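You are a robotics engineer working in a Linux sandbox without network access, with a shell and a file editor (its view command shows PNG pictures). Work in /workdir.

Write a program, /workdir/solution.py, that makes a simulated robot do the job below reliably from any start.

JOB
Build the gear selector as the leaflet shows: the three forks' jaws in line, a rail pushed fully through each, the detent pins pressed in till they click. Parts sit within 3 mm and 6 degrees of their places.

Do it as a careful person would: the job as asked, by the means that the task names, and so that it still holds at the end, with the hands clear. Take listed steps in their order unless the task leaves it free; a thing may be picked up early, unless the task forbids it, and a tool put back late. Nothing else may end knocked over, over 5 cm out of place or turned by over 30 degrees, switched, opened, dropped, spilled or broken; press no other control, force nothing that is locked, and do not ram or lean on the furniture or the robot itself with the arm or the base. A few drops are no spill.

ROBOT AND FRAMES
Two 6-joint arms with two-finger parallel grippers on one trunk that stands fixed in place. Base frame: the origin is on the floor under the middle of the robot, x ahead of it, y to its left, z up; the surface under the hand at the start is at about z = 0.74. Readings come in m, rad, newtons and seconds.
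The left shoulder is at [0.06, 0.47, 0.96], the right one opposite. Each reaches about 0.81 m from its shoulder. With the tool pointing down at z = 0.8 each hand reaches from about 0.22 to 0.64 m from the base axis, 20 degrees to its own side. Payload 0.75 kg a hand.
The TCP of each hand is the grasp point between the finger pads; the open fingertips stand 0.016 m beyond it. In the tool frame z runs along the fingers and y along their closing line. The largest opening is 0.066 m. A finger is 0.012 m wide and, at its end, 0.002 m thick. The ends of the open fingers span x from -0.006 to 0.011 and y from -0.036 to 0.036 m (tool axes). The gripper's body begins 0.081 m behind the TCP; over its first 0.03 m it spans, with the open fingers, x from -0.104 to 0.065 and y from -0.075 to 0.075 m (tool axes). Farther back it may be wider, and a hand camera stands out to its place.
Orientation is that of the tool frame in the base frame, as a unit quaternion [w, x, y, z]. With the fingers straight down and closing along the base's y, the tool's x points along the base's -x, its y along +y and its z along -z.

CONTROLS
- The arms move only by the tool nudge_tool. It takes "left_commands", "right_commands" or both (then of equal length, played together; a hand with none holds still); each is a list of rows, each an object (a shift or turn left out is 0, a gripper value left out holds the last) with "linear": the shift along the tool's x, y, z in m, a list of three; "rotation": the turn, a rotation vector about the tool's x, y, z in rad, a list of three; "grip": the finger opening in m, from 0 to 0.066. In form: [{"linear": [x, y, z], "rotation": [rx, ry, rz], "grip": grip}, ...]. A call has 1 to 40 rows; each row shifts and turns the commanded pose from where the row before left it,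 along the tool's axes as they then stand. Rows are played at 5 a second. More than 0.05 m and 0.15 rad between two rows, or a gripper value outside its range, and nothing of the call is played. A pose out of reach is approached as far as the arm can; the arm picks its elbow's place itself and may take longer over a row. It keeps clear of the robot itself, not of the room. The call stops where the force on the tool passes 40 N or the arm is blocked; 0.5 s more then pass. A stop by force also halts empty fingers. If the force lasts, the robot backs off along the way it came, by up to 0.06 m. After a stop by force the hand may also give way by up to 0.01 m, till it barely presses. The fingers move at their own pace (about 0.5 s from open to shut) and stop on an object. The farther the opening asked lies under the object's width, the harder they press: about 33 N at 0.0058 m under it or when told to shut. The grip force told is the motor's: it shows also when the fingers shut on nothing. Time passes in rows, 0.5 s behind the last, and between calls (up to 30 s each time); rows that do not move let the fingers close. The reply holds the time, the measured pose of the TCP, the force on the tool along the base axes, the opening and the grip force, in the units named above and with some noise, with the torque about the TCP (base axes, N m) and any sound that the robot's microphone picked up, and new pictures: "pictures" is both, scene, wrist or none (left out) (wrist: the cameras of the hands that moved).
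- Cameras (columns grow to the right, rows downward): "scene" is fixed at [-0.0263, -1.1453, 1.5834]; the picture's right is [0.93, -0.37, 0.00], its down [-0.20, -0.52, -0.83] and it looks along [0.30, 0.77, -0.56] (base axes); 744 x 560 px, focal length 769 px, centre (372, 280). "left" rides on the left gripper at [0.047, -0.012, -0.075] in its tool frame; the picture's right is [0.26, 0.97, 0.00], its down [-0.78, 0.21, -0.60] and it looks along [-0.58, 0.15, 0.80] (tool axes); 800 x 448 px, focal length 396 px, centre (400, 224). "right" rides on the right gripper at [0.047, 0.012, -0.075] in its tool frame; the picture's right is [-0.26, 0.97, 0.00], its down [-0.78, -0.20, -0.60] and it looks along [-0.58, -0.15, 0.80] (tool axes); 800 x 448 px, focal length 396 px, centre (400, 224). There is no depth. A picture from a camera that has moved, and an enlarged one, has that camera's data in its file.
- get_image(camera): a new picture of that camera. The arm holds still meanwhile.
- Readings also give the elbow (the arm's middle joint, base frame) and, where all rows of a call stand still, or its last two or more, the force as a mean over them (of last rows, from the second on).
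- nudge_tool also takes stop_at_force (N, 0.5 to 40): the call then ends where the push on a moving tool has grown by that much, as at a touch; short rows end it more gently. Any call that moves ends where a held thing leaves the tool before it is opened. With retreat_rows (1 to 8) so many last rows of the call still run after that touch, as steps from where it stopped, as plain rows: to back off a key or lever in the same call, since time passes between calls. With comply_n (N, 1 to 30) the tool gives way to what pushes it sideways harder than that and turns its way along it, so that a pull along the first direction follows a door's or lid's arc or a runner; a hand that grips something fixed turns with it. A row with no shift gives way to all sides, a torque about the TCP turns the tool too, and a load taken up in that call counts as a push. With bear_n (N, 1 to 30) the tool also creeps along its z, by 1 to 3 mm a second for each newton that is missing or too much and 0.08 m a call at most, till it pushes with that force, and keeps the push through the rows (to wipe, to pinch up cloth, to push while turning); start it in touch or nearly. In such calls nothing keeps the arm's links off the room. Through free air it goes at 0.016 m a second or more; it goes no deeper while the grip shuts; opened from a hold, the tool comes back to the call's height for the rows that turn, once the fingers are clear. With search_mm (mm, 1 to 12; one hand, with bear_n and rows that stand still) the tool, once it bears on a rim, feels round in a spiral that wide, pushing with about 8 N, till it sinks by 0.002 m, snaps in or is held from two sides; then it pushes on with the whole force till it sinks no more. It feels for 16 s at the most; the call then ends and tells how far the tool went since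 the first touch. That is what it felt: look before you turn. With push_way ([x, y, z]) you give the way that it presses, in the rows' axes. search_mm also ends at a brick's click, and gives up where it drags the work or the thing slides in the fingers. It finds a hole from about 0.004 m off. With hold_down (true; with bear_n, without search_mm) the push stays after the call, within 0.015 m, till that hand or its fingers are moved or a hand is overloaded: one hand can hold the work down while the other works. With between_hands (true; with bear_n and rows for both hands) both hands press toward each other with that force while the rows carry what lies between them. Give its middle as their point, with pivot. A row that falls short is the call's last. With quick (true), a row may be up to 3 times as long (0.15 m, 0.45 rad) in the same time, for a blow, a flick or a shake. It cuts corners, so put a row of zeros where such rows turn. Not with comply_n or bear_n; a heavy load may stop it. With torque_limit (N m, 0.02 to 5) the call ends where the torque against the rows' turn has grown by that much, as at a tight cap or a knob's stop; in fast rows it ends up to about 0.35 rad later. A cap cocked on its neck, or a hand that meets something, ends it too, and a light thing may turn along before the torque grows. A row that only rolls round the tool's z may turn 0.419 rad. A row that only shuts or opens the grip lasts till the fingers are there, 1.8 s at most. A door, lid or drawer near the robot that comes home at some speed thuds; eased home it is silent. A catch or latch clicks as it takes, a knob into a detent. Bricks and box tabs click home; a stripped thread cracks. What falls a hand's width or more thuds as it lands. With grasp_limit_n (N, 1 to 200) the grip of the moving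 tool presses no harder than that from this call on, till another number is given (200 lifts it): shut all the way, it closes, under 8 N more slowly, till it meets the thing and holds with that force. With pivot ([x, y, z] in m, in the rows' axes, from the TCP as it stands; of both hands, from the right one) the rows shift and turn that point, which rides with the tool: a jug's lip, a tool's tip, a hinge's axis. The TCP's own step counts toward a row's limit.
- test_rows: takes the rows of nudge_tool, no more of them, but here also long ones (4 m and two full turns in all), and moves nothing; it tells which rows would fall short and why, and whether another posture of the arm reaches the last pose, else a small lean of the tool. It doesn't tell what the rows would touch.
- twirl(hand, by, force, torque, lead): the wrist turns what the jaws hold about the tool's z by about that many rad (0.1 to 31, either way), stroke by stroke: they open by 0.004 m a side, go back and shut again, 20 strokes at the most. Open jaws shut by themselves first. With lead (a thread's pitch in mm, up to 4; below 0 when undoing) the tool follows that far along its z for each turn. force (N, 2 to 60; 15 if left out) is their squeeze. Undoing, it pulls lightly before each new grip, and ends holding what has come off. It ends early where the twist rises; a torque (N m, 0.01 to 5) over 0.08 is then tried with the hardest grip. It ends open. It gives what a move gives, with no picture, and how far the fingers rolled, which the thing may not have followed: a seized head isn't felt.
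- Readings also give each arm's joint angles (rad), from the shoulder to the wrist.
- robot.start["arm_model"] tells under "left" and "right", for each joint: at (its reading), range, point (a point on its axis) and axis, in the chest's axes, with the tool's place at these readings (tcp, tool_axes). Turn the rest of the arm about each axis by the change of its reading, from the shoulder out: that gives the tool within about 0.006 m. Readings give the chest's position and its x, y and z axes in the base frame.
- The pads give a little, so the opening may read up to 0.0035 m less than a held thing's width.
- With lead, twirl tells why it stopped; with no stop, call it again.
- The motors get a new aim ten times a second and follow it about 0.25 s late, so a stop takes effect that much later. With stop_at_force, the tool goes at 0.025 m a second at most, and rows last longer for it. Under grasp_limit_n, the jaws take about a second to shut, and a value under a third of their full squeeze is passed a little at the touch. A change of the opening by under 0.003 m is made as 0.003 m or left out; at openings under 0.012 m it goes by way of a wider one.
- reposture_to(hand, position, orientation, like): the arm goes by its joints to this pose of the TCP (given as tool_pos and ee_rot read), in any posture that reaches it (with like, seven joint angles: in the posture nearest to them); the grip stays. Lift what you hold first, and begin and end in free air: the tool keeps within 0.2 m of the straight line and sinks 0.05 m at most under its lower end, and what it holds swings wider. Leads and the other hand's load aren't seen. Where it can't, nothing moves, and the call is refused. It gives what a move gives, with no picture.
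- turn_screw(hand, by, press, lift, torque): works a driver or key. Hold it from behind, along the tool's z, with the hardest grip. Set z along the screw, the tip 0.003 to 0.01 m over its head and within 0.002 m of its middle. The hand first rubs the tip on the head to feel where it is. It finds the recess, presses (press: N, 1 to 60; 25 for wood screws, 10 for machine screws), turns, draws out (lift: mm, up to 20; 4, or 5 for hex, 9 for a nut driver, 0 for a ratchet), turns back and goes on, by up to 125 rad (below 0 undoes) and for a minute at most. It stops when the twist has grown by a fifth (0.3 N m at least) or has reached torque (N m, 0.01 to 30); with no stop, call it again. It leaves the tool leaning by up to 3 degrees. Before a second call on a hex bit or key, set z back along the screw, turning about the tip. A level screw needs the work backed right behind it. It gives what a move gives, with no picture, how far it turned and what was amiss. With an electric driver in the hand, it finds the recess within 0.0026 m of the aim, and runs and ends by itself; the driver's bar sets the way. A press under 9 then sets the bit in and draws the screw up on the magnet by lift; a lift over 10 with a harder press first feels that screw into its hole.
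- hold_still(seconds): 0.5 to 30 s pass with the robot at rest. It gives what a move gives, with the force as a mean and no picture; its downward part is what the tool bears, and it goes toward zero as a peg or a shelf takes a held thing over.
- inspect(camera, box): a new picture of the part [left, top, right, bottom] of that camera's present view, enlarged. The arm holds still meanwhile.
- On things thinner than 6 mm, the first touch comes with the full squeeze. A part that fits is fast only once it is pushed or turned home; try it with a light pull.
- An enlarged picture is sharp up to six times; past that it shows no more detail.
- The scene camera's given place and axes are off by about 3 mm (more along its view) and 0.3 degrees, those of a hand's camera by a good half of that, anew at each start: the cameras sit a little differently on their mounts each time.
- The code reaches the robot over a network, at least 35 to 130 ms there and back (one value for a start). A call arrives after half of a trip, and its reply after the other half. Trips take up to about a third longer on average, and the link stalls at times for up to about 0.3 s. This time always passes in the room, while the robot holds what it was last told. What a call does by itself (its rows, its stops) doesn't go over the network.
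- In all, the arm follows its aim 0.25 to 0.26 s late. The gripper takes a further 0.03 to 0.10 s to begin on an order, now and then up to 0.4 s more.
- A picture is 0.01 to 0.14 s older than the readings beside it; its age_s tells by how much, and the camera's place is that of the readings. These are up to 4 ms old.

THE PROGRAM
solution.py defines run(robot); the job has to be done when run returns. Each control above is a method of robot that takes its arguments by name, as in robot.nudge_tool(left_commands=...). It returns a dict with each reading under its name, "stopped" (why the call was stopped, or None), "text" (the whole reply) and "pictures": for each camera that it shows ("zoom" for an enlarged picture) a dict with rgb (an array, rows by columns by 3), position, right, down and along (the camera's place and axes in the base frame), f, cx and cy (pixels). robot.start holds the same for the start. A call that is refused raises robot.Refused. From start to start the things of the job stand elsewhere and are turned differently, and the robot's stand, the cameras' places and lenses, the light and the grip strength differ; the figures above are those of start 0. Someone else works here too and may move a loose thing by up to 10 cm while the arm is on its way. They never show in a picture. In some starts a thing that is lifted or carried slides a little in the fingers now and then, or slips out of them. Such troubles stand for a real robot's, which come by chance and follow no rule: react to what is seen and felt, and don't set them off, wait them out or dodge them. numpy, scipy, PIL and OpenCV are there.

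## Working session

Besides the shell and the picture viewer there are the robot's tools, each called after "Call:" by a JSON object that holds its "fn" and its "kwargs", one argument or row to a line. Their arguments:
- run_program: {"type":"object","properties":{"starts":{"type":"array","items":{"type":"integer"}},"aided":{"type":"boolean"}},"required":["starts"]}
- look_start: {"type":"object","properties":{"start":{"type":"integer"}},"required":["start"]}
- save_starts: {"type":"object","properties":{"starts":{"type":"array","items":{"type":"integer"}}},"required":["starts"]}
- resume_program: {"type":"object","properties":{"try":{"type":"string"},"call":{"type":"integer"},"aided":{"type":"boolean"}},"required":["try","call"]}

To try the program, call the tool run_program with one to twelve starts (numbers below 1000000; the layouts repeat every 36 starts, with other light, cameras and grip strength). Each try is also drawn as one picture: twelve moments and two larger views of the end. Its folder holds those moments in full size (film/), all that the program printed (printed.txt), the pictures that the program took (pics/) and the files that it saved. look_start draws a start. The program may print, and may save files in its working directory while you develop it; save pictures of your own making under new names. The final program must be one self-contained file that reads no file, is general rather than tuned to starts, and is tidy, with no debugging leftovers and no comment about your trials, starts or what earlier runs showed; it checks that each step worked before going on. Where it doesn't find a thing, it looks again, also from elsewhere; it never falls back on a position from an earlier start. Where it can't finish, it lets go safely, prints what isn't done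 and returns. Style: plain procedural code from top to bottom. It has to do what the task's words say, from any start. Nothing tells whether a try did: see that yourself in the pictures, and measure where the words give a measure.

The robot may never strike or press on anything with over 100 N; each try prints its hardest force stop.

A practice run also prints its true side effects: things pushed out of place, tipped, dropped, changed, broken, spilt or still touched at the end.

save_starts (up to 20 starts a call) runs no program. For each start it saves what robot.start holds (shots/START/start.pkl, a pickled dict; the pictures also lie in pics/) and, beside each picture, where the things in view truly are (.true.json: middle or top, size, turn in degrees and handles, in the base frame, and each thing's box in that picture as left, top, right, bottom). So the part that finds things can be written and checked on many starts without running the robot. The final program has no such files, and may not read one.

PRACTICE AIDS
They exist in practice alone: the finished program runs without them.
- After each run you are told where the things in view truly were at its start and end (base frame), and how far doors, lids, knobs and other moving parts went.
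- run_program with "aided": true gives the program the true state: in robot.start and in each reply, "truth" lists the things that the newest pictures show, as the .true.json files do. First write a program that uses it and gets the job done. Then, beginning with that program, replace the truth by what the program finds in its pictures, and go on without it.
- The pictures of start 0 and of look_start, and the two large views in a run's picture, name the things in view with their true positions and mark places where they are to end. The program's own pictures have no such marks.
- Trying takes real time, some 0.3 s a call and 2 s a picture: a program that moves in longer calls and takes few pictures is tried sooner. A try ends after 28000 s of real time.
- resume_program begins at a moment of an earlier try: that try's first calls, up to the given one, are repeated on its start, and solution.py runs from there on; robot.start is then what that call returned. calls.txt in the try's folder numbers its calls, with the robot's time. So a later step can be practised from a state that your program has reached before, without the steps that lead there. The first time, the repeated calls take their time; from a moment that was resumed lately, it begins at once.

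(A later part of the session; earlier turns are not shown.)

```bash
cd /workdir; ls src dev; wc -l src/*.py; cat solution.py; cat src/70_plan.py
```

```text
dev:
__pycache__
ba0.py
ba1.py
build.sh
drop.py
dv.py
ed.py
edge.py
hmodel.py
kin.py
kin0.py
leaf.pkl
lg.sh
lib0.py
main.py
mksnap.py
mock.py
pics.py
plans.sh
t1.py
t10.py
t11.py
t12.py
t13.py
t14.py
t15.py
t16.py
t17.py
t18.py
t19.py
t2.py
t20.py
t21.py
t22.py
t23.py
t24.py
t25.py
t26.py
t27.py
t28.py
t29.py
t3.py
t30.py
t31.py
t32.py
t33.py
t34.py
t35.py
t36.py
t37.py
t38.py
t39.py
t4.py
t40.py
t41.py
t42.py
t43.py
t44.py
t5.py
t50.py
t51.py
t6.py
t60.py
t61.py
t62.py
t63.py
t64.py
t65.py
t66.py
t67.py
t68.py
t69.py
t7.py
t70.py
t71.py
t72.py
t73.py
t8.py
t9.py
vis.py
why.py
x1.py
x2.py
x3.py
x4.py
x5.py
x6.py
x7.py
x8.py

src:
10_base.py
20_models.py
30_vision.py
40_motion.py
50_paths.py
60_find.py
70_plan.py
80_steps.py
90_run.py
   176 src/10_base.py
   207 src/20_models.py
   257 src/30_vision.py
   257 src/40_motion.py
   206 src/50_paths.py
   278 src/60_find.py
   330 src/70_plan.py
   311 src/80_steps.py
   210 src/90_run.py
  2232 total
import os; os.environ['OMP_NUM_THREADS']=os.environ['OPENBLAS_NUM_THREADS']='1'
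import sys; sys.path.insert(0,'/workdir/dev'); import dv
run=dv.resumed('033_start143',1269,lambda:(dv.M.assemble(),dv.M.finish()))
# ---------------------------------------------------------------------------------------------- planning
# A grasp is the tool's pose in a part's frame. A station is a pose at which a part is taken or let go,
# with the way along which it arrives there and the length of that straight run.

HOVER, LIFT = 60.0, 40.0


def make_grasps(kind):
    """The ways to hold a part. Short is how far before its home a part so held has to be let go; with more
    than 100 mm a grasp serves only to shift the part on the bench. With an infinite cost it isn't fit for lifting.
    """
    grasps = []

    def add(contact, approach, closing, pad, width, cost, short=0.0):
        for side in (1, -1):
            T = along_z(contact, approach, side * closing) @ shift(-3, 0, -pad)
            hand = np.concatenate([HAND_BOXES, finger_boxes(width + 3.5)])
            if box_distance(carry(inv(T), MODELS[kind].edges[:, 0]), hand).min() > 0:
                grasps.append(Record(T=T, width=width, cost=cost, short=short))

    def add_round(z, tilt, depth, width, cost, short, skew=0, aside=0):
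        across, along = np.cos(tilt * DEG), np.sin(tilt * DEG)
        pad = 16 - (4 if abs(tilt) > 50 else max(3.0, (depth - 6.5 * abs(along)) / across))
        askew = turn(0, skew * DEG)[:3, :3]
        add(z * Z + aside * Y, askew @ (across, 0, along), askew @ Y, pad, width, cost, short)

    if kind == "pin":
        for tilt in (-45, -30, -15, 0, 15, 25, 35, 45, 60, 75, 90):
            add_round(HEAD_LENGTH / 2, tilt, 7.2, 18, 0, 7.5)
        for tilt in range(-45, 46, 15):
            add_round(HEAD_LENGTH / 2, tilt, 4.5, 18, 2.0, np.inf)
            for z, (depth, cost) in product((0, 3, 9, 12), ((7.2, 1.5), (3.5, 3.5))):
                add_round(z, tilt, depth, 18, cost + abs(z - 6) / 6, np.inf)
            add_round(HEAD_LENGTH + 8, tilt, 4.5, 12, 3.5, np.inf)
            add_round(PIN_LENGTH / 2, tilt, 7.2, PIN_LENGTH, 2.5, np.inf, 90)
            for aside in (-3, 3) if abs(tilt) <= 15 else ():
                add_round(PIN_LENGTH / 2, tilt, 5.5, PIN_LENGTH, 3.5, np.inf, 90, aside)
            for skew in (-25, 25):
                add_round(HEAD_LENGTH / 2 - 1, tilt, 7.2, 21, 2.5, np.inf, skew)
    elif kind == "rail":
        for tilt in range(-45, 46, 15):
            add_round(10, tilt, 7.0, 18, np.inf, 0.0)
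            for z, depth in product((34, 50, 155, 178, 211), (5.5, 3.0)):
                add_round(z, tilt, depth, 12, np.inf, np.inf)
            for z, cost in ((70, 0), (82, 0.5), (95, 0.8), (110, 1.4), (125, 2.0)):
                add_round(z, tilt, 5.5, 12, cost + 2 * (abs(tilt) > 30), z - 3.0)
            for z in range(64, 140, 12) if abs(tilt) <= 15 else ():
                add_round(z, tilt, 3.0, 12, 3 + abs(z - 100) / 20, np.inf)
    else:
        crank = 38 * (kind == "cranked fork")
        stem = shift(0.5, 0, 32) @ turn(1, 30 * DEG) if crank else shift(z=32)
        for tilt in np.arange(-120, 121, 15) * DEG:
            add(carry(stem, 19 * Z), (-np.sin(tilt), 0, -np.cos(tilt)), Y, 7, 10, 0)
        for tilt, x in product(np.arange(-75, 76, 15) * DEG, (abs(crank - 33.5),)):
            add((x, 0, 102), (0, np.sin(tilt), -np.cos(tilt)), X, 7, 10.6, 0.5)
            add((x, 0, 102), (np.sin(tilt), 0, -np.cos(tilt)), Y, 7, 12, 0.5 + x / 15)
        for tilt, side in product(np.arange(45, 136, 15) * DEG, (1, -1)):
            approach = np.array([0, side * np.sin(tilt), -np.cos(tilt)])
            add(carry(stem, 13 * Z), stem[:3, :3] @ approach, stem[:3, 0], 10, 22, 1.5)
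            add(19 * Z, approach, X, 10, 32, 1.5)
        webs = [(carry(stem, 13 * Z), stem[:3, 0], 22), (19 * Z + 5 * Y, X, 32)]
        webs += [(np.array([crank + x, 0, 102]), X, 10.6) for x in (-33.5, 33.5)]
        webs += [((crank, 0, 96.1) + 34 * ray, ray, 8) for ray in turn(1, np.array([-65, -40, -15, 15, 40, 65]) * DEG)[:, :3, :3] @ -Z]
        for (contact, closing, width), side, tilt in product(webs, (1, -1), np.arange(-45, 46, 15) * DEG):
            approach = np.sin(tilt) * np.cross(closing, Y) - side * np.cos(tilt) * Y
            add(contact * (1, side, 1), approach, closing, 16 - (4.5 - 6.5 * abs(np.sin(tilt))) / np.cos(tilt), width, 3.0, np.inf)
    return grasps


GRASPS = {kind: make_grasps(kind) for kind in MODELS}


def like_poses(kind, T):
    """The poses in which a part looks the same as at T."""
    if MODELS[kind].round:
        return along_z(T[:3, 3], T[:3, 2], np.cross(Z, T[:3, 2]) + 1e-6 * Y) @ turn(2, np.arange(48) * 7.5 * DEG)
    return T @ turn(2, np.array([0, np.pi] if kind == "straight fork" else [0]))


def resting(kind, T, way=-Z):
    return Record(kind=kind, T=T, way=way, run=LIFT, home=False)


HAND_CORNERS = np.array([b[3] + (b[4] + 5) * signs for b in HAND_BOXES[:3] for signs in product((-1, 1), repeat=3)])


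def strain(hand, paths, opening):
    """A cost for each path of tool poses; it grows near the joints' limits and is infinite beyond them."""
    tips = [(x, side * (opening / 2 + 3), 16) for x in (-3, 9.5) for side in (-1, 1)]
    heights = paths[..., 0, 2, :3] @ np.r_[HAND_CORNERS, tips].T + paths[..., 0, 2, 3:]
    upright = (heights.min(-1) > 0.3) & (paths[..., 0, 2, 2] < -0.12)
    readings = posture_for(hand, paths[upright]) - S.errors[JOINT_ERRORS[hand]]
    spare = np.minimum(readings - JOINT_LOW, JOINT_HIGH - readings).min(1)
    possible = (spare.min(1) > 0.04) & (abs(np.diff(readings, axis=1)) < 0.6).all((1, 2))
    costs = np.full(upright.shape, np.inf)
    costs[upright] = np.where(possible, 8 * (np.maximum(0.45 - spare, 0) ** 2).sum(1) + 1 + paths[upright][:, 0, 2, 2], np.inf)
    return costs


def crowding(hand, path, opening, boxes):
    """A cost for the tightness of a path of tool poses; infinite if it would touch something."""
    Q = posture_for(hand, path)
    room = -1 if clearance(hand, Q[:1], opening, boxes) < -S.squeeze else clearance(hand, Q, opening, boxes) + S.squeeze
    return np.inf if room < 0 else 6 * np.exp(-room / 2.5)


def backing(tools, distance=HOVER):
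    """For each tool pose, the path straight back from it."""
    return tools[..., None, :, :] @ np.array([shift(z=-d) for d in distance * np.array([0, 0.15, 0.35, 0.65, 1])])


def best_hold(hand, grasp, station, part, spares):
    """The best way for a hand with this grasp to serve a station, or None. Spares are openings beyond the width."""
    short = grasp.short if station.home else 0
    if short > 100:
        return None
    poses = pose(-short * station.way) @ like_poses(station.kind, station.T)
    tools = poses @ grasp.T
    steps = np.linspace(0, station.run - short, 4 + int(station.run / 40))
    loaded, empty = np.array([pose(-s * station.way) for s in steps]) @ tools[:, None], backing(tools)
    costs = (strain(hand, loaded, grasp.width) + strain(hand, empty, grasp.width + min(spares))) / 2
    best, boxes = None, obstacles(hand, part) if costs.min() < np.inf else None
    for k in np.argsort(costs):
        if costs[k] >= (np.inf if best is None else best.cost - 0.5):
            break
        cost = costs[k] + crowding(hand, loaded[k], grasp.width, boxes)
        if cost < np.inf:
            around = np.concatenate([boxes, carry_boxes(poses[k], MODELS[station.kind].boxes)] if not MODELS[station.kind].round else [boxes])
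            tightness, spare = min((crowding(hand, empty[k], grasp.width + spare, around) + 6 / spare, spare) for spare in spares
                                   if strain(hand, empty[k:k + 1], grasp.width + spare)[0] < np.inf)
            if cost + tightness < (np.inf if best is None else best.cost):
                best = Record(hand=hand, grasp=grasp, T=poses[k], way=station.way, opening=grasp.width + spare, cost=cost + tightness)
    return best


def run_is_free(station, part):
    """Whether a part meets nothing on its run to a station, other than what guides it there."""
    boxes = [leaflet_boxes()] + [FIXTURES.boxes] * (not station.home)
    boxes += [carry_boxes(p.T, MODELS[p.kind].boxes) for p in S.parts if p is not part and not (station.home and p.done)]
    points = carry(station.T, MODELS[station.kind].edges[::2, 0])
    rooms = [box_distance(points - s * station.way, np.concatenate(boxes)).min() for s in np.linspace(0, station.run, 11)]
    return min(rooms[1:]) > min(rooms[0], 0) - 1.5 and rooms[-1] > 3


TAKING, LEAVING = (18, 9, 5), (10, 6)


def holds_at(station, part, spares, only=None):
    """For each hand and grasp that can serve a station, its best hold."""
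    keys = only if only is not None else [(hand, k) for hand in HANDS for k, grasp in enumerate(GRASPS[station.kind]) if grasp.cost < np.inf]
    found = {(hand, k): best_hold(hand, GRASPS[station.kind][k], station, part, spares) for hand, k in keys}
    return {key: hold for key, hold in found.items() if hold is not None}


def takes_of(part):
    """The holds with which a part can be lifted: straight up, or aslant from under something."""
    for slant, bearing in [(0, 0)] + list(product((35, 65), range(0, 360, 45))):
        station = resting(part.kind, part.T, (turn(2, bearing * DEG) @ turn(1, slant * DEG))[:3, :3] @ -Z)
        if run_is_free(station, part):
            return holds_at(station, part, TAKING)
    return {}


def leaves_at(place, part):
    return holds_at(place, part, LEAVING) if run_is_free(place, part) else {}


def cheapest(choices):
    return min((choice for choice in choices if choice is not None), key=lambda choice: choice.cost, default=None)


def join(takes, leaves, station, part):
    """The cheapest move of a part to a station that uses one grasp from start to end, or None."""
    return cheapest(Record(part=part, take=takes[key], leave=leaves[key], station=station, dragged=False,
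                           cost=takes[key].cost + leaves[key].cost + takes[key].grasp.cost) for key in takes if key in leaves)


def bench_stations(part, lying=False):
    """Free places on the bench for a part, each with a cost for being tight or far from the housing."""
    kind, model = part.kind, MODELS[part.kind]
    if model.round:
        attitudes = [along_z(9 * Z, (1, 0, -0.0145 * (kind == "rail")), Y)]
    else:
        attitudes = [shift(z=13.9) @ turn(0, side * 94.1 * DEG) for side in (1, -1)] if lying else [np.eye(4)]
    boxes = np.concatenate([obstacles("left", part), obstacles("right", part)])
    stations, random = [], np.random.default_rng(len(S.fixes))
    outline = np.r_[model.boxes[:, 3], model.edges[::40, 0]]
    for _ in range(2000):
        T = attitudes[random.integers(len(attitudes))]
        spot = carry(S.base, np.array([random.uniform(270, 580), random.uniform(-430, 430), BENCH_HEIGHT])) * (1, 1, 0)
        T = pose(spot) @ turn(2, random.uniform(0, 2 * np.pi)) @ pose(-carry(T, model.middle) * (1, 1, 0)) @ T
        room = box_distance(carry(T, outline), boxes).min()
        if room > 22 and on_bench(carry(T, outline) - 35 * S.base[:3, 0]).all():
            stations.append(resting(kind, T))
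            stations[-1].cost = norm(spot) / 250 + max(60 - room, 0) / 20
    return sorted(stations, key=lambda station: station.cost)


@contextmanager
def imagining(parts):
    """Lets the planning work on another state of the bench for a while."""
    real, S.parts = S.parts, parts
    try:
        yield
    finally:
        S.parts = real


def plan_relay(part, takes, leaves, later, lying=False):
    """A move to a spot on the bench from which, with the parts as they stand later, one of the leaves can follow."""
    stations = bench_stations(part, lying) if takes and leaves else []
    if not stations:
        return None
    poses = np.array([like_poses(part.kind, station.T) for station in stations])[:, :, None]

    def estimates(holds):
        return np.array([strain(hold.hand, poses @ hold.grasp.T, hold.grasp.width + 10).min(1) + hold.cost + hold.grasp.cost
                         for hold in holds.values()]).T

    def handiest(holds, costs):
        return [list(holds)[k] for k in np.argsort(costs)[:5] if costs[k] < np.inf]

    there, onward, moves = estimates(takes), estimates(leaves), []
    for k in np.argsort(there.min(1) + onward.min(1) + [station.cost for station in stations])[:150]:
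        first = join(takes, holds_at(stations[k], part, LEAVING[:1], handiest(takes, there[k])), stations[k], part)
        with imagining(later):
            second = first and join(holds_at(stations[k], part, TAKING[:1], handiest(leaves, onward[k])), leaves, stations[k], part)
        if second:
            first.cost += second.cost
            moves.append(first)
        if len(moves) == 4:
            break
    return cheapest(moves)


def loose_parts(*kinds):
    return [part for part in S.parts if part.kind in (kinds or MODELS) and not part.done]


def plan_righting(part, takes):
    """A move that lays a fallen fork where it can be taken and stood up again, or None."""
    if MODELS[part.kind].round or not takes:
        return None
    lifting = [(hand, k) for hand in HANDS for k, grasp in enumerate(GRASPS[part.kind]) if abs(grasp.T[1, 2]) > 0.6 > abs(grasp.T[2, 1])]
    leaves = {key: hold for station in bench_stations(part)[:12] for key, hold in holds_at(station, part, LEAVING[:1], lifting).items()}
    return plan_relay(part, takes, leaves, S.parts, lying=True)


def plan_move(place):
    """The next move that brings a loose part towards a place, straight there or by way of the bench; or None."""
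    options = [(part, takes_of(part), leaves_at(place, part)) for part in loose_parts(place.kind)]
    move = cheapest(join(takes, leaves, place, part) for part, takes, leaves in options)
    if move is None or move.cost > min(hold.cost for _, _, leaves in options for hold in leaves.values()) + 4:
        move = cheapest([move] + [plan_relay(part, takes, leaves, S.parts) for part, takes, leaves in options if not part.relayed or move is None])
    return move or cheapest(plan_righting(part, takes) for part, takes, leaves in options if leaves)


def plan_drag(part):
    """A move that drags a part over the bench to where it can be lifted, or None."""
    kind, moves = part.kind, []
    holds = holds_at(Record(kind=kind, T=part.T, way=-Z, run=3.0, home=False), part, TAKING, product(HANDS, range(len(GRASPS[kind]))))
    heading = np.arctan2(part.T[1, 2], part.T[0, 2])
    for distance, bearing in product((60, 120), heading + np.arange(8) * 45 * DEG):
        way = turn(2, bearing)[:3, 0]
        start, end = Record(kind=kind, T=part.T, way=-way, run=distance, home=False), resting(kind, pose(distance * way) @ part.T, way)
        if not (holds and run_is_free(start, part) and on_bench(carry(end.T, MODELS[kind].edges[::40, 0])).all()
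                and abs(gap_under(kind, end.T, part)) < 3.5):
            continue
        takes = holds_at(start, part, TAKING, sorted(holds, key=lambda key: holds[key].cost)[:8])
        for take in sorted(takes.values(), key=lambda hold: hold.cost):
            leave = Record(T=pose(distance * way) @ take.T, way=way, grasp=take.grasp)
            back = backing(leave.T @ take.grasp.T)
            if strain(take.hand, back[None], take.opening)[0] + crowding(take.hand, back, take.opening, obstacles(take.hand, part)) < np.inf:
                moved = Record(kind=kind, T=end.T, done=False)
                with imagining([moved if other is part else other for other in S.parts]):
                    later = [hold.cost + hold.grasp.cost for hold in takes_of(moved).values()]
                if later:
                    moves.append(Record(part=part, take=take, leave=leave, station=end, dragged=True, cost=take.cost + min(later) + distance / 100))
                break
    return cheapest(moves)


def foreseen(part):
    """The last place of a part's kind, and the parts as they will stand by its turn."""
    last = max(k for k, place in enumerate(PLACES) if place.kind == part.kind)
    return PLACES[last], [Record(kind=place.kind, T=place.T, done=True) for place in PLACES[:last]] + [part]


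def plan_shift(part, takes):
    """A move that puts a part where it will be easy to take when its turn comes, or None."""
    place, later = foreseen(part)
    with imagining(later):
        leaves = leaves_at(place, part)
    return plan_relay(part, takes, leaves, later) or plan_righting(part, takes)


def next_move(place):
    """The move to make for a place, or None. A part that would be shut in later, or that is in the way, is moved first."""
    for part in loose_parts("rail", "pin"):
        if part.handy or part.relayed:
            continue
        with imagining(foreseen(part)[1]):
            later = min((hold.cost + hold.grasp.cost for hold in takes_of(part).values()), default=np.inf)
        part.handy = later < 8
        takes = {} if part.handy else {key: hold for key, hold in takes_of(part).items() if hold.cost + hold.grasp.cost < later - 3}
        if takes:
            direct = join(takes, leaves_at(place, part), place, part) if part.kind == place.kind else None
            move = direct or plan_shift(part, takes)
            if move is not None:
                return move
    move = plan_move(place) or cheapest(plan_drag(part) for part in loose_parts(place.kind))
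    for blocker in loose_parts():
        if move is None and any(part is not blocker and norm(middle_of(part) - middle_of(blocker)) < 300 for part in loose_parts(place.kind)):
            with imagining([part for part in S.parts if part is not blocker]):
                freed = plan_move(place)
            move = freed and plan_shift(blocker, takes_of(blocker))
    return move


def make_places():
    """The parts' homes in the leaflet's order."""
    forks = [Record(kind=kind, T=shift(lane, row, FLOOR) @ turn(2, yaw), way=-Z, run=32.0) for kind, lane, row, yaw
             in zip(("cranked fork", "straight fork", "cranked fork"), LANES, POCKET_ROWS, (0, 0, np.pi))]
    rails = [Record(kind="rail", T=along_z((lane, WALL_FACE - KNOB_LENGTH, BORE_HEIGHT), Y, -X), way=Y, run=225.0) for lane in LANES[::-1]]
    pins = [Record(kind="pin", T=along_z((lane, PIN_ROW, BRIDGE_TOP + HEAD_LENGTH), -Z, Y), way=-Z, run=38.0) for lane in LANES[::-1]]
    for place in forks + rails + pins:
        place.home, place.name = True, f"the {('near', 'middle', 'far')[LANES.index(place.T[0, 3])]} lane's {place.kind}"
    return forks + rails + pins
```

```bash
cd /workdir; cat dev/t73.py; cat dev/t43.py; cat dev/ed.py; cat src/80_steps.py
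```

```text
from dv import *
fake_state(14)
for p in S.parts: print(p.kind,middle_of(p).round(),p.T[:3,2].round(2))
part=[p for p in S.parts if p.kind=='rail' and middle_of(p)[2]>15 and abs(middle_of(p)[1]+116)<5][0]
def show(h): 
    for k,v in sorted(h.items(),key=lambda kv:kv[1].cost+kv[1].grasp.cost)[:8]: print('   ',k,'c%.1f+%.1f'%(v.cost,v.grasp.cost),'z',carry(v.grasp.T,np.array([3,0,10]))[2].round(),'short',v.grasp.short,'way',v.way.round(2))
print('now'); show(takes_of(part))
with imagining(foreseen(part)[1]): print('later'); show(takes_of(part))
t=takes_of(part); m=plan_shift(part,t); print(m and describe(m))
m=plan_drag(part); print(m and describe(m))
# planner only: walks through the job, teleporting parts
from dv import *
for n in map(int,sys.argv[1:]):
    fake_state(n); t0=time.process_time(); out=[]
    for step in range(24):
        todo=open_places()
        if not todo: break
        m=plan(todo[0][0])
        if m is None:
            out.append('FAIL %s %s'%(todo[0][0].kind,[(middle_of(p).round().tolist(),len(holds_at(resting(p.kind,p.T),p,TAKING))) for p in S.parts if p.kind==todo[0][0].kind and not p.done])); break
        m.part.T=m.station.T if m.station.home else m.leave.T; m.part.relayed=not m.station.home
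        out.append('%s%s%s%.0f'%(m.part.kind[0],m.take.hand[0],'' if m.station.home else '=' if m.dragged else '~',m.cost)+'!'*int(S.squeeze/.7))
    print(n,'cpu %d'%(time.process_time()-t0),' '.join(out),flush=True)
def sub(f,a,b,cnt=1):
    f=path(f); s=open(f).read(); assert a in s,(f,a); open(f,'w').write(s.replace(a,b,cnt))
def cut(f,a,b,new):
    f=path(f); s=open(f).read(); i=s.index(a); j=s.index(b,i+1) if b else len(s); open(f,'w').write(s[:i]+new+s[j:])
def path(f):
    import glob
    return glob.glob('/workdir/src/%d_*.py'%f)[0] if isinstance(f,int) else '/workdir/'+f
# -------------------------------------------------------------------------------------------- close looks

FAIR_FIT, LEAST_FIT = 0.3, 0.22


def offset(A, B):
    """How far apart two poses are, in mm and in degrees."""
    twist = to_twist(inv(A) @ B)
    return norm(twist[:3]), norm(twist[3:]) / DEG


def forget(part):
    S.parts = [p for p in S.parts if p is not part]
    S.doubted.append(middle_of(part))


def doubt_about(part, information):
    """The largest error at either end of a part that some information leaves, and its direction."""
    model, covariance = MODELS[part.kind], inv(information + believe(3, 3, 3, 4, 4, 4))
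    slopes = [np.c_[np.eye(3), np.cross(point, np.eye(3))] for point in (model.key, 2 * model.middle - model.key)]
    doubts, ways = max((np.linalg.eigh(J @ covariance @ J.T) for J in slopes), key=lambda pair: pair[0][-1])
    return np.sqrt(doubts[-1]), part.T[:3, :3] @ ways[:, -1]


def belief_about(grasp, *spreads):
    """The information about a part's pose when it is known so well about the axes of a grasp."""
    into_tool = adjoint(inv(grasp))
    return into_tool.T @ believe(*spreads) @ into_tool


def look_close(hand, part, shun, keep_off=(), front_half=False):
    """An empty hand's enlarged views of a part, from across the shunned line."""
    model = MODELS[part.kind]
    edges = model.edges[model.edges[:, 0, 2] > model.middle[2]] if front_half else model.edges
    points = carry(part.T, edges[np.linspace(0, len(edges) - 1, 14).astype(int), 0])
    distance = 170 + np.ptp(points, axis=0).max() / 2
    return close_views(hand, part) if look_at(hand, points, distance, shun=shun, keep_off=keep_off, but=part) else []


def other_starts(part, views):
    """Poses other than its supposed one from which a fit may find a part."""
    if part.done:
        place = min((place for place in PLACES if place.kind == part.kind), key=lambda place: abs(place.T[0, 3] - part.T[0, 3]))
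        return [pose(-out * place.way) @ place.T for out in (0, 3, 6, (place.T - part.T)[:3, 3] @ place.way)]
    other = best_guess(guesses_like(part), middle_of(part), views, part)
    return [] if other is None else [other.T]


def refit(part, views, newest, belief):
    """Fits a resting part anew; forgets it if the views, or so many of the newest, don't show it there."""
    starts = [part.T] + ([] if part.exact else other_starts(part, views))
    result = max((fit_part(part.kind, T, views, belief, part) for T in starts), key=lambda r: r.quality)
    found, sought = result.found[len(views) - newest:].sum(), result.sought[len(views) - newest:].sum()
    if (result.count > 12 and result.quality < LEAST_FIT) or (sought > 12 and found < LEAST_FIT * sought):
        forget(part)
        raise Trouble(f"the {part.kind} isn't where it was")
    part.T = result.T
    return result


def examine(part):
    """Finds exactly how a resting part lies, with the scene camera and as many looks by hand as that takes."""
    part.exact, part.plain = False, 0
    park_both()
    views, shun = close_views("scene", part), unit(middle_of(part) - S.scene.T[:3, 3])
    hand = nearer_hand(middle_of(part))
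    for _ in range(3):
        fresh = look_close(hand, part, shun)
        if not fresh:
            park(hand)
            hand = OTHER[hand]
            continue
        views += fresh
        doubt, shun = doubt_about(part, refit(part, views, len(fresh), believe(3, 3, 3, 4, 4, 4)).information)
        if doubt < 0.4:
            break
    part.exact = True


def measure_held(hand, hold):
    """Finds how the held part sits in the fingers, with as many views as that takes; tells whether it could."""
    part = S.arm[hand].held
    keep_off = [arm_boxes(hand, q) for q in posture_for(hand, backing(hold.T @ part.grasp))[::2]]
    belief = belief_about(part.grasp, 4, 0.8, 4, 1.5, 8, 1.5)
    views = close_views(hand, part) + close_views("scene", part)
    for looks in range(4):
        tool = tool_pose(hand)
        for view in views:
            view.T = tool @ inv(tool_pose(hand, view.readings[hand] + S.errors[JOINT_ERRORS[hand]])) @ view.T
            view.readings[hand] = S.arm[hand].reading
        result = fit_part(part.kind, part.T, views, belief, part)
        if looks and result.quality < GOOD_FIT:
            slid = [tool @ shift(3 + x, 0, 9 + z) @ turn(1, a * DEG) @ shift(-3, 0, -9) @ inv(part.grasp)
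                    for x, z, a in product((-8, 0, 8), (-8, 0, 8), range(-40, 41, 4))]
            best = sorted((rough_fit(part.kind, T, views) for T in slid), key=lambda entry: -entry[0])[:4]
            result = max([result] + [fit_part(part.kind, T, views, belief, part) for _, _, T in best], key=lambda r: r.quality)
        if result.quality > (FAIR_FIT if looks < 3 else LEAST_FIT):
            part.T, part.grasp = result.T, inv(result.T) @ tool
        doubt, shun = doubt_about(part, belief + result.information)
        if looks == 3 or (looks and result.quality > FAIR_FIT and doubt < 0.35):
            break
        views += look_close(OTHER[hand], part, shun, keep_off, front_half=looks > 0 and part.kind == "rail")
    return result.quality > LEAST_FIT


# ------------------------------------------------------------------------------------------------- steps

SEATED = {"cranked fork": 2.5, "straight fork": 2.5, "rail": 1.5, "pin": 2.0}
ENTRY = {"cranked fork": 8.0, "straight fork": 8.0, "rail": RAIL_LENGTH - KNOB_LENGTH, "pin": PIN_LENGTH - HEAD_LENGTH}


def withdraw(hand):
    """Takes a hand out of a tight spot, the way it came in."""
    arm = S.arm[hand]
    if arm.way_out is not None:
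        way_out, arm.way_out = arm.way_out, None
        go_straight(hand, way_out, 6.0)


def take_hold(part, hold):
    """Brings the open fingers round a part, with a last look on the way, and shuts them on it."""
    hand, arm, grasp = hold.hand, S.arm[hold.hand], hold.grasp.T
    park(OTHER[hand])
    part.T, part.plain = hold.T, 0
    travel(hand, posture_for(hand, part.T @ grasp @ shift(z=-HOVER)), hold.opening)
    views = close_views(hand, part)
    refit(part, views, len(views), belief_about(grasp, 1.5, 1.5, 1.5, *[0.6 if part.kind == "rail" else 1.5] * 3))
    part.exact, end = False, part.T @ grasp
    distance, angle = offset(hold.T @ grasp, end)
    if distance > 6 or angle > 6:
        raise Trouble(f"the {part.kind} lies otherwise than planned")
    arm.way_out = end @ shift(z=-HOVER)
    go_straight(hand, end @ shift(z=-36))
    if creep(hand, end, end[:3, 2], 8 * Z, 4.0, 7.0) > 2.5:
        raise Trouble(f"something is in the way to the {part.kind}")
    if not -4.5 < set_grip(hand, 0) - hold.grasp.width < 1.5:
        set_grip(hand, hold.opening)
        raise Trouble(f"the fingers didn't close well on the {part.kind}")
    part.grasp, arm.held, arm.planned_grasp = grasp, part, hold.grasp


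def check_hold(hand):
    arm = S.arm[hand]
    if arm.held is not None and arm.opening < 2:
        part, arm.held = arm.held, None
        forget(part)
        raise Trouble(f"the {part.kind} has slipped out of the fingers")


def let_go(hand, opening):
    arm = S.arm[hand]
    relax(hand)
    set_grip(hand, opening)
    arm.held, arm.way_out = None, tool_pose(hand) @ shift(z=-HOVER)
    withdraw(hand)


def feed_in(hand, hold, station, start, aside=NOTHING):
    """Moves the held part along its station's way, from so far before its end, and up to the mouth of its
    place a little aside. Gives the distance left.
    """
    part, way = S.arm[hand].held, station.way
    short = hold.grasp.short if station.home else 0
    end, key = hold.T @ part.grasp, carry(inv(part.grasp), MODELS[part.kind].key)
    entry = ENTRY[part.kind] - short if station.home else 0
    for out in (start, start - 6):
        go_straight(hand, pose(-out * way) @ end)
    if start > entry + 9:
        creep(hand, pose(aside - (entry + 2.5) * way) @ end, way, key, 3.0 if station.home else 5.0, 9.0)
    if not station.home:
        left = creep(hand, end, way, key, 2.0, 5.0, 3.0, 0.8)
    elif part.kind == "rail":
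        inside = min(entry - 10, start)
        left = inside + creep(hand, pose(aside - inside * way) @ end, way, key, 2.5, 6.0, 0.0, 0.8)
        if left < inside + 3:
            left = creep(hand, end, way, carry(inv(part.grasp), (short + KNOB_LENGTH + 15) * Z), 5.0, 9.0, 0 if short else 3.0, 0.8)
    elif part.kind == "pin":
        if creep(hand, end, way, key, 2.0, 2.5, 0.0, 0.8) > 0.5:
            feel_in(hand, way)
        gap = shortfall(part, station) if measure_held(hand, hold) else None
        left = gap - short + 1 if gap is not None and part.T[:3, 2] @ way > np.cos(10 * DEG) else 6.0
    else:
        left = creep(hand, end, way, key, 2.0, 5.0, 3.0, 0.8)
        if left > SEATED[part.kind]:
            stir(hand, way, key)
            left = creep(hand, end, way, key, 2.0, 2.5, 3.0, 0.8)
    check_hold(hand)
    return left


def set_down(hold, station):
    """Carries the held part to a station, feeds it in and lets it go. A rail that keeps catching is aimed round about."""
    hand, arm = hold.hand, S.arm[hold.hand]
    part, start = arm.held, station.run - (hold.grasp.short if station.home else 0)
    part.relayed = not station.home
    travel(hand, posture_for(hand, pose(-start * station.way) @ hold.T @ part.grasp))
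    for aside in (NOTHING, NOTHING, -1.5 * Z, -1.5 * X, 1.5 * Z, 1.5 * X) if part.kind == "rail" else [NOTHING] * 4:
        arm.way_out = pose(-start * station.way) @ hold.T @ part.grasp
        check_hold(hand)
        if (station.home or part.kind != "pin") and not measure_held(hand, hold) and station.home:
            raise Trouble(f"can't see how the {part.kind} sits in the fingers")
        distance, angle = offset(hold.grasp.T, part.grasp)
        if distance > 3.5 or angle > 7:
            withdraw(hand)
            hold = best_hold(hand, grasp_now(part, hold.grasp), station, part, LEAVING)
            if hold is None:
                raise Trouble(f"the {part.kind} has slid too far in the fingers")
            return set_down(hold, station)
        out = (hold.T[:3, 3] - part.T[:3, 3]) @ station.way
        left = feed_in(hand, hold, station, start if out > start - 10 else out, aside)
        if left < (3.0 if station.home else 12):
            let_go(hand, hold.opening)
            part.done = station.home
            return examine(part)
        go_straight(hand, pose(-(min(left + 26, start) - left) * station.way) @ tool_pose(hand), 6.0)
    raise Trouble(f"the {part.kind} doesn't go in")


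def lay_down(hand):
    """Lays the held part on a free spot of the bench; from a little higher if the fingers would touch first."""
    part = S.arm[hand].held
    park(OTHER[hand])
    grasp, stations = grasp_now(part, S.arm[hand].planned_grasp), bench_stations(part)[:150]
    if not MODELS[part.kind].round:
        stations += bench_stations(part, lying=True)[:150]
    for height, station in product((0, 3, 7, 14), stations):
        station = resting(part.kind, shift(z=height) @ station.T)
        hold = best_hold(hand, grasp, station, part, LEAVING)
        if hold is not None:
            return set_down(hold, station)
    raise Trouble(f"no place to lay the {part.kind} down")


def grasp_now(part, planned):
    """The grasp that a held part has come to be held in."""
    slid = part.grasp[2, 3] - planned.T[2, 3]
    return Record(T=part.grasp, width=planned.width, cost=0, short=planned.short + slid * (part.kind == "rail" and planned.short > 0))


def drag(move):
    """Drags the held part over the bench and lets it go."""
    hand, part = move.take.hand, move.part
    part.relayed = True
    try:
        creep(hand, pose(move.leave.T[:3, 3] - move.take.T[:3, 3] + 2 * Z) @ tool_pose(hand), move.leave.way, 16 * Z, 6.0, 12.0, 0.0, 0.5)
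    finally:
        let_go(hand, move.take.opening)
    examine(part)


def make_move(move):
    hand = move.take.hand
    take_hold(move.part, move.take)
    if move.dragged:
        return drag(move)
    S.arm[hand].way_out = pose(-LIFT * move.take.way) @ tool_pose(hand)
    withdraw(hand)
    check_hold(hand)
    set_down(move.leave, move.station)


def push_rail(part, place):
    """Takes a rail that is partly in by its knob and pushes it on till the knob meets the wall."""
    knob = [(hand, k) for hand in HANDS for k, grasp in enumerate(GRASPS["rail"]) if grasp.short == 0]
    hold = min(holds_at(place, part, LEAVING, knob).values(), key=lambda hold: hold.cost, default=None)
    if hold is None:
        raise Trouble("no way to take a rail by its knob")
    hand = hold.hand
    take_hold(part, Record(hand=hand, grasp=hold.grasp, opening=hold.grasp.width + TAKING[0],
                           T=along_z(part.T[:3, 3], part.T[:3, 2], hold.T[:3, 1])))
    try:
        for _ in range(4):
            if not measure_held(hand, hold) or feed_in(hand, hold, place, (place.T[:3, 3] - part.T[:3, 3]) @ Y) < SEATED["rail"]:
                break
            go_straight(hand, shift(y=-22) @ tool_pose(hand), 6.0)
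    finally:
        let_go(hand, hold.opening)
    examine(part)


def press_pin(part, place):
    """Presses a pin that stands in its hole with the shut fingertips till it clicks."""
    leans = [(0, 0)] + list(product((10 * DEG, 20 * DEG), np.arange(8) * 45 * DEG))
    tools = np.array([pose(place.T[:3, 3]) @ turn(2, bearing) @ turn(1, np.pi + lean) @ turn(2, roll) @ shift(-3, 0, -16)
                      for (lean, bearing), roll in product(leans, np.arange(12) * 30 * DEG)])
    paths = np.array([shift(z=rise) for rise in (0, 10, 25, 45)]) @ tools[:, None]
    options = sorted((cost + 20 * (1 + path[0, 2, 2]), hand, k) for hand in HANDS
                     for k, (cost, path) in enumerate(zip(strain(hand, paths, 0), paths)) if cost < np.inf)
    cost, hand, k = min(((cost + crowding(hand, paths[k], 0, obstacles(hand, part)), hand, k) for cost, hand, k in options[:60]),
                        default=(np.inf, None, None))
    if cost == np.inf:
        raise Trouble("no way to press a pin")
    arm, top = S.arm[hand], part.T[2, 3] - place.T[2, 3]
    park(OTHER[hand])
    travel(hand, posture_for(hand, paths[k, -1]), 0)
    picture_from(hand)
    arm.way_out = paths[k, -1]
    go_straight(hand, shift(z=top + 24) @ tools[k])
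    creep(hand, shift(z=top + 2.5) @ tools[k], -Z, 16 * Z, 3.0, 9.0)
    creep(hand, shift(z=top) @ tools[k], -Z, 16 * Z, 2.0, 3.0, 1.0, 0.8)
    touching, hard, S.clicked = arm.aim, 0, False
    for _ in range(24):
        lean_on(hand, 16 * Z, 36)
        hard += arm.force[2] > 33
        if S.clicked or hard == 4:
            break
    play(hand, rows_to(hand, (arm.aim + touching) / 2) + rows_to(hand, touching) + [{}])
    withdraw(hand)
    examine(part)
```

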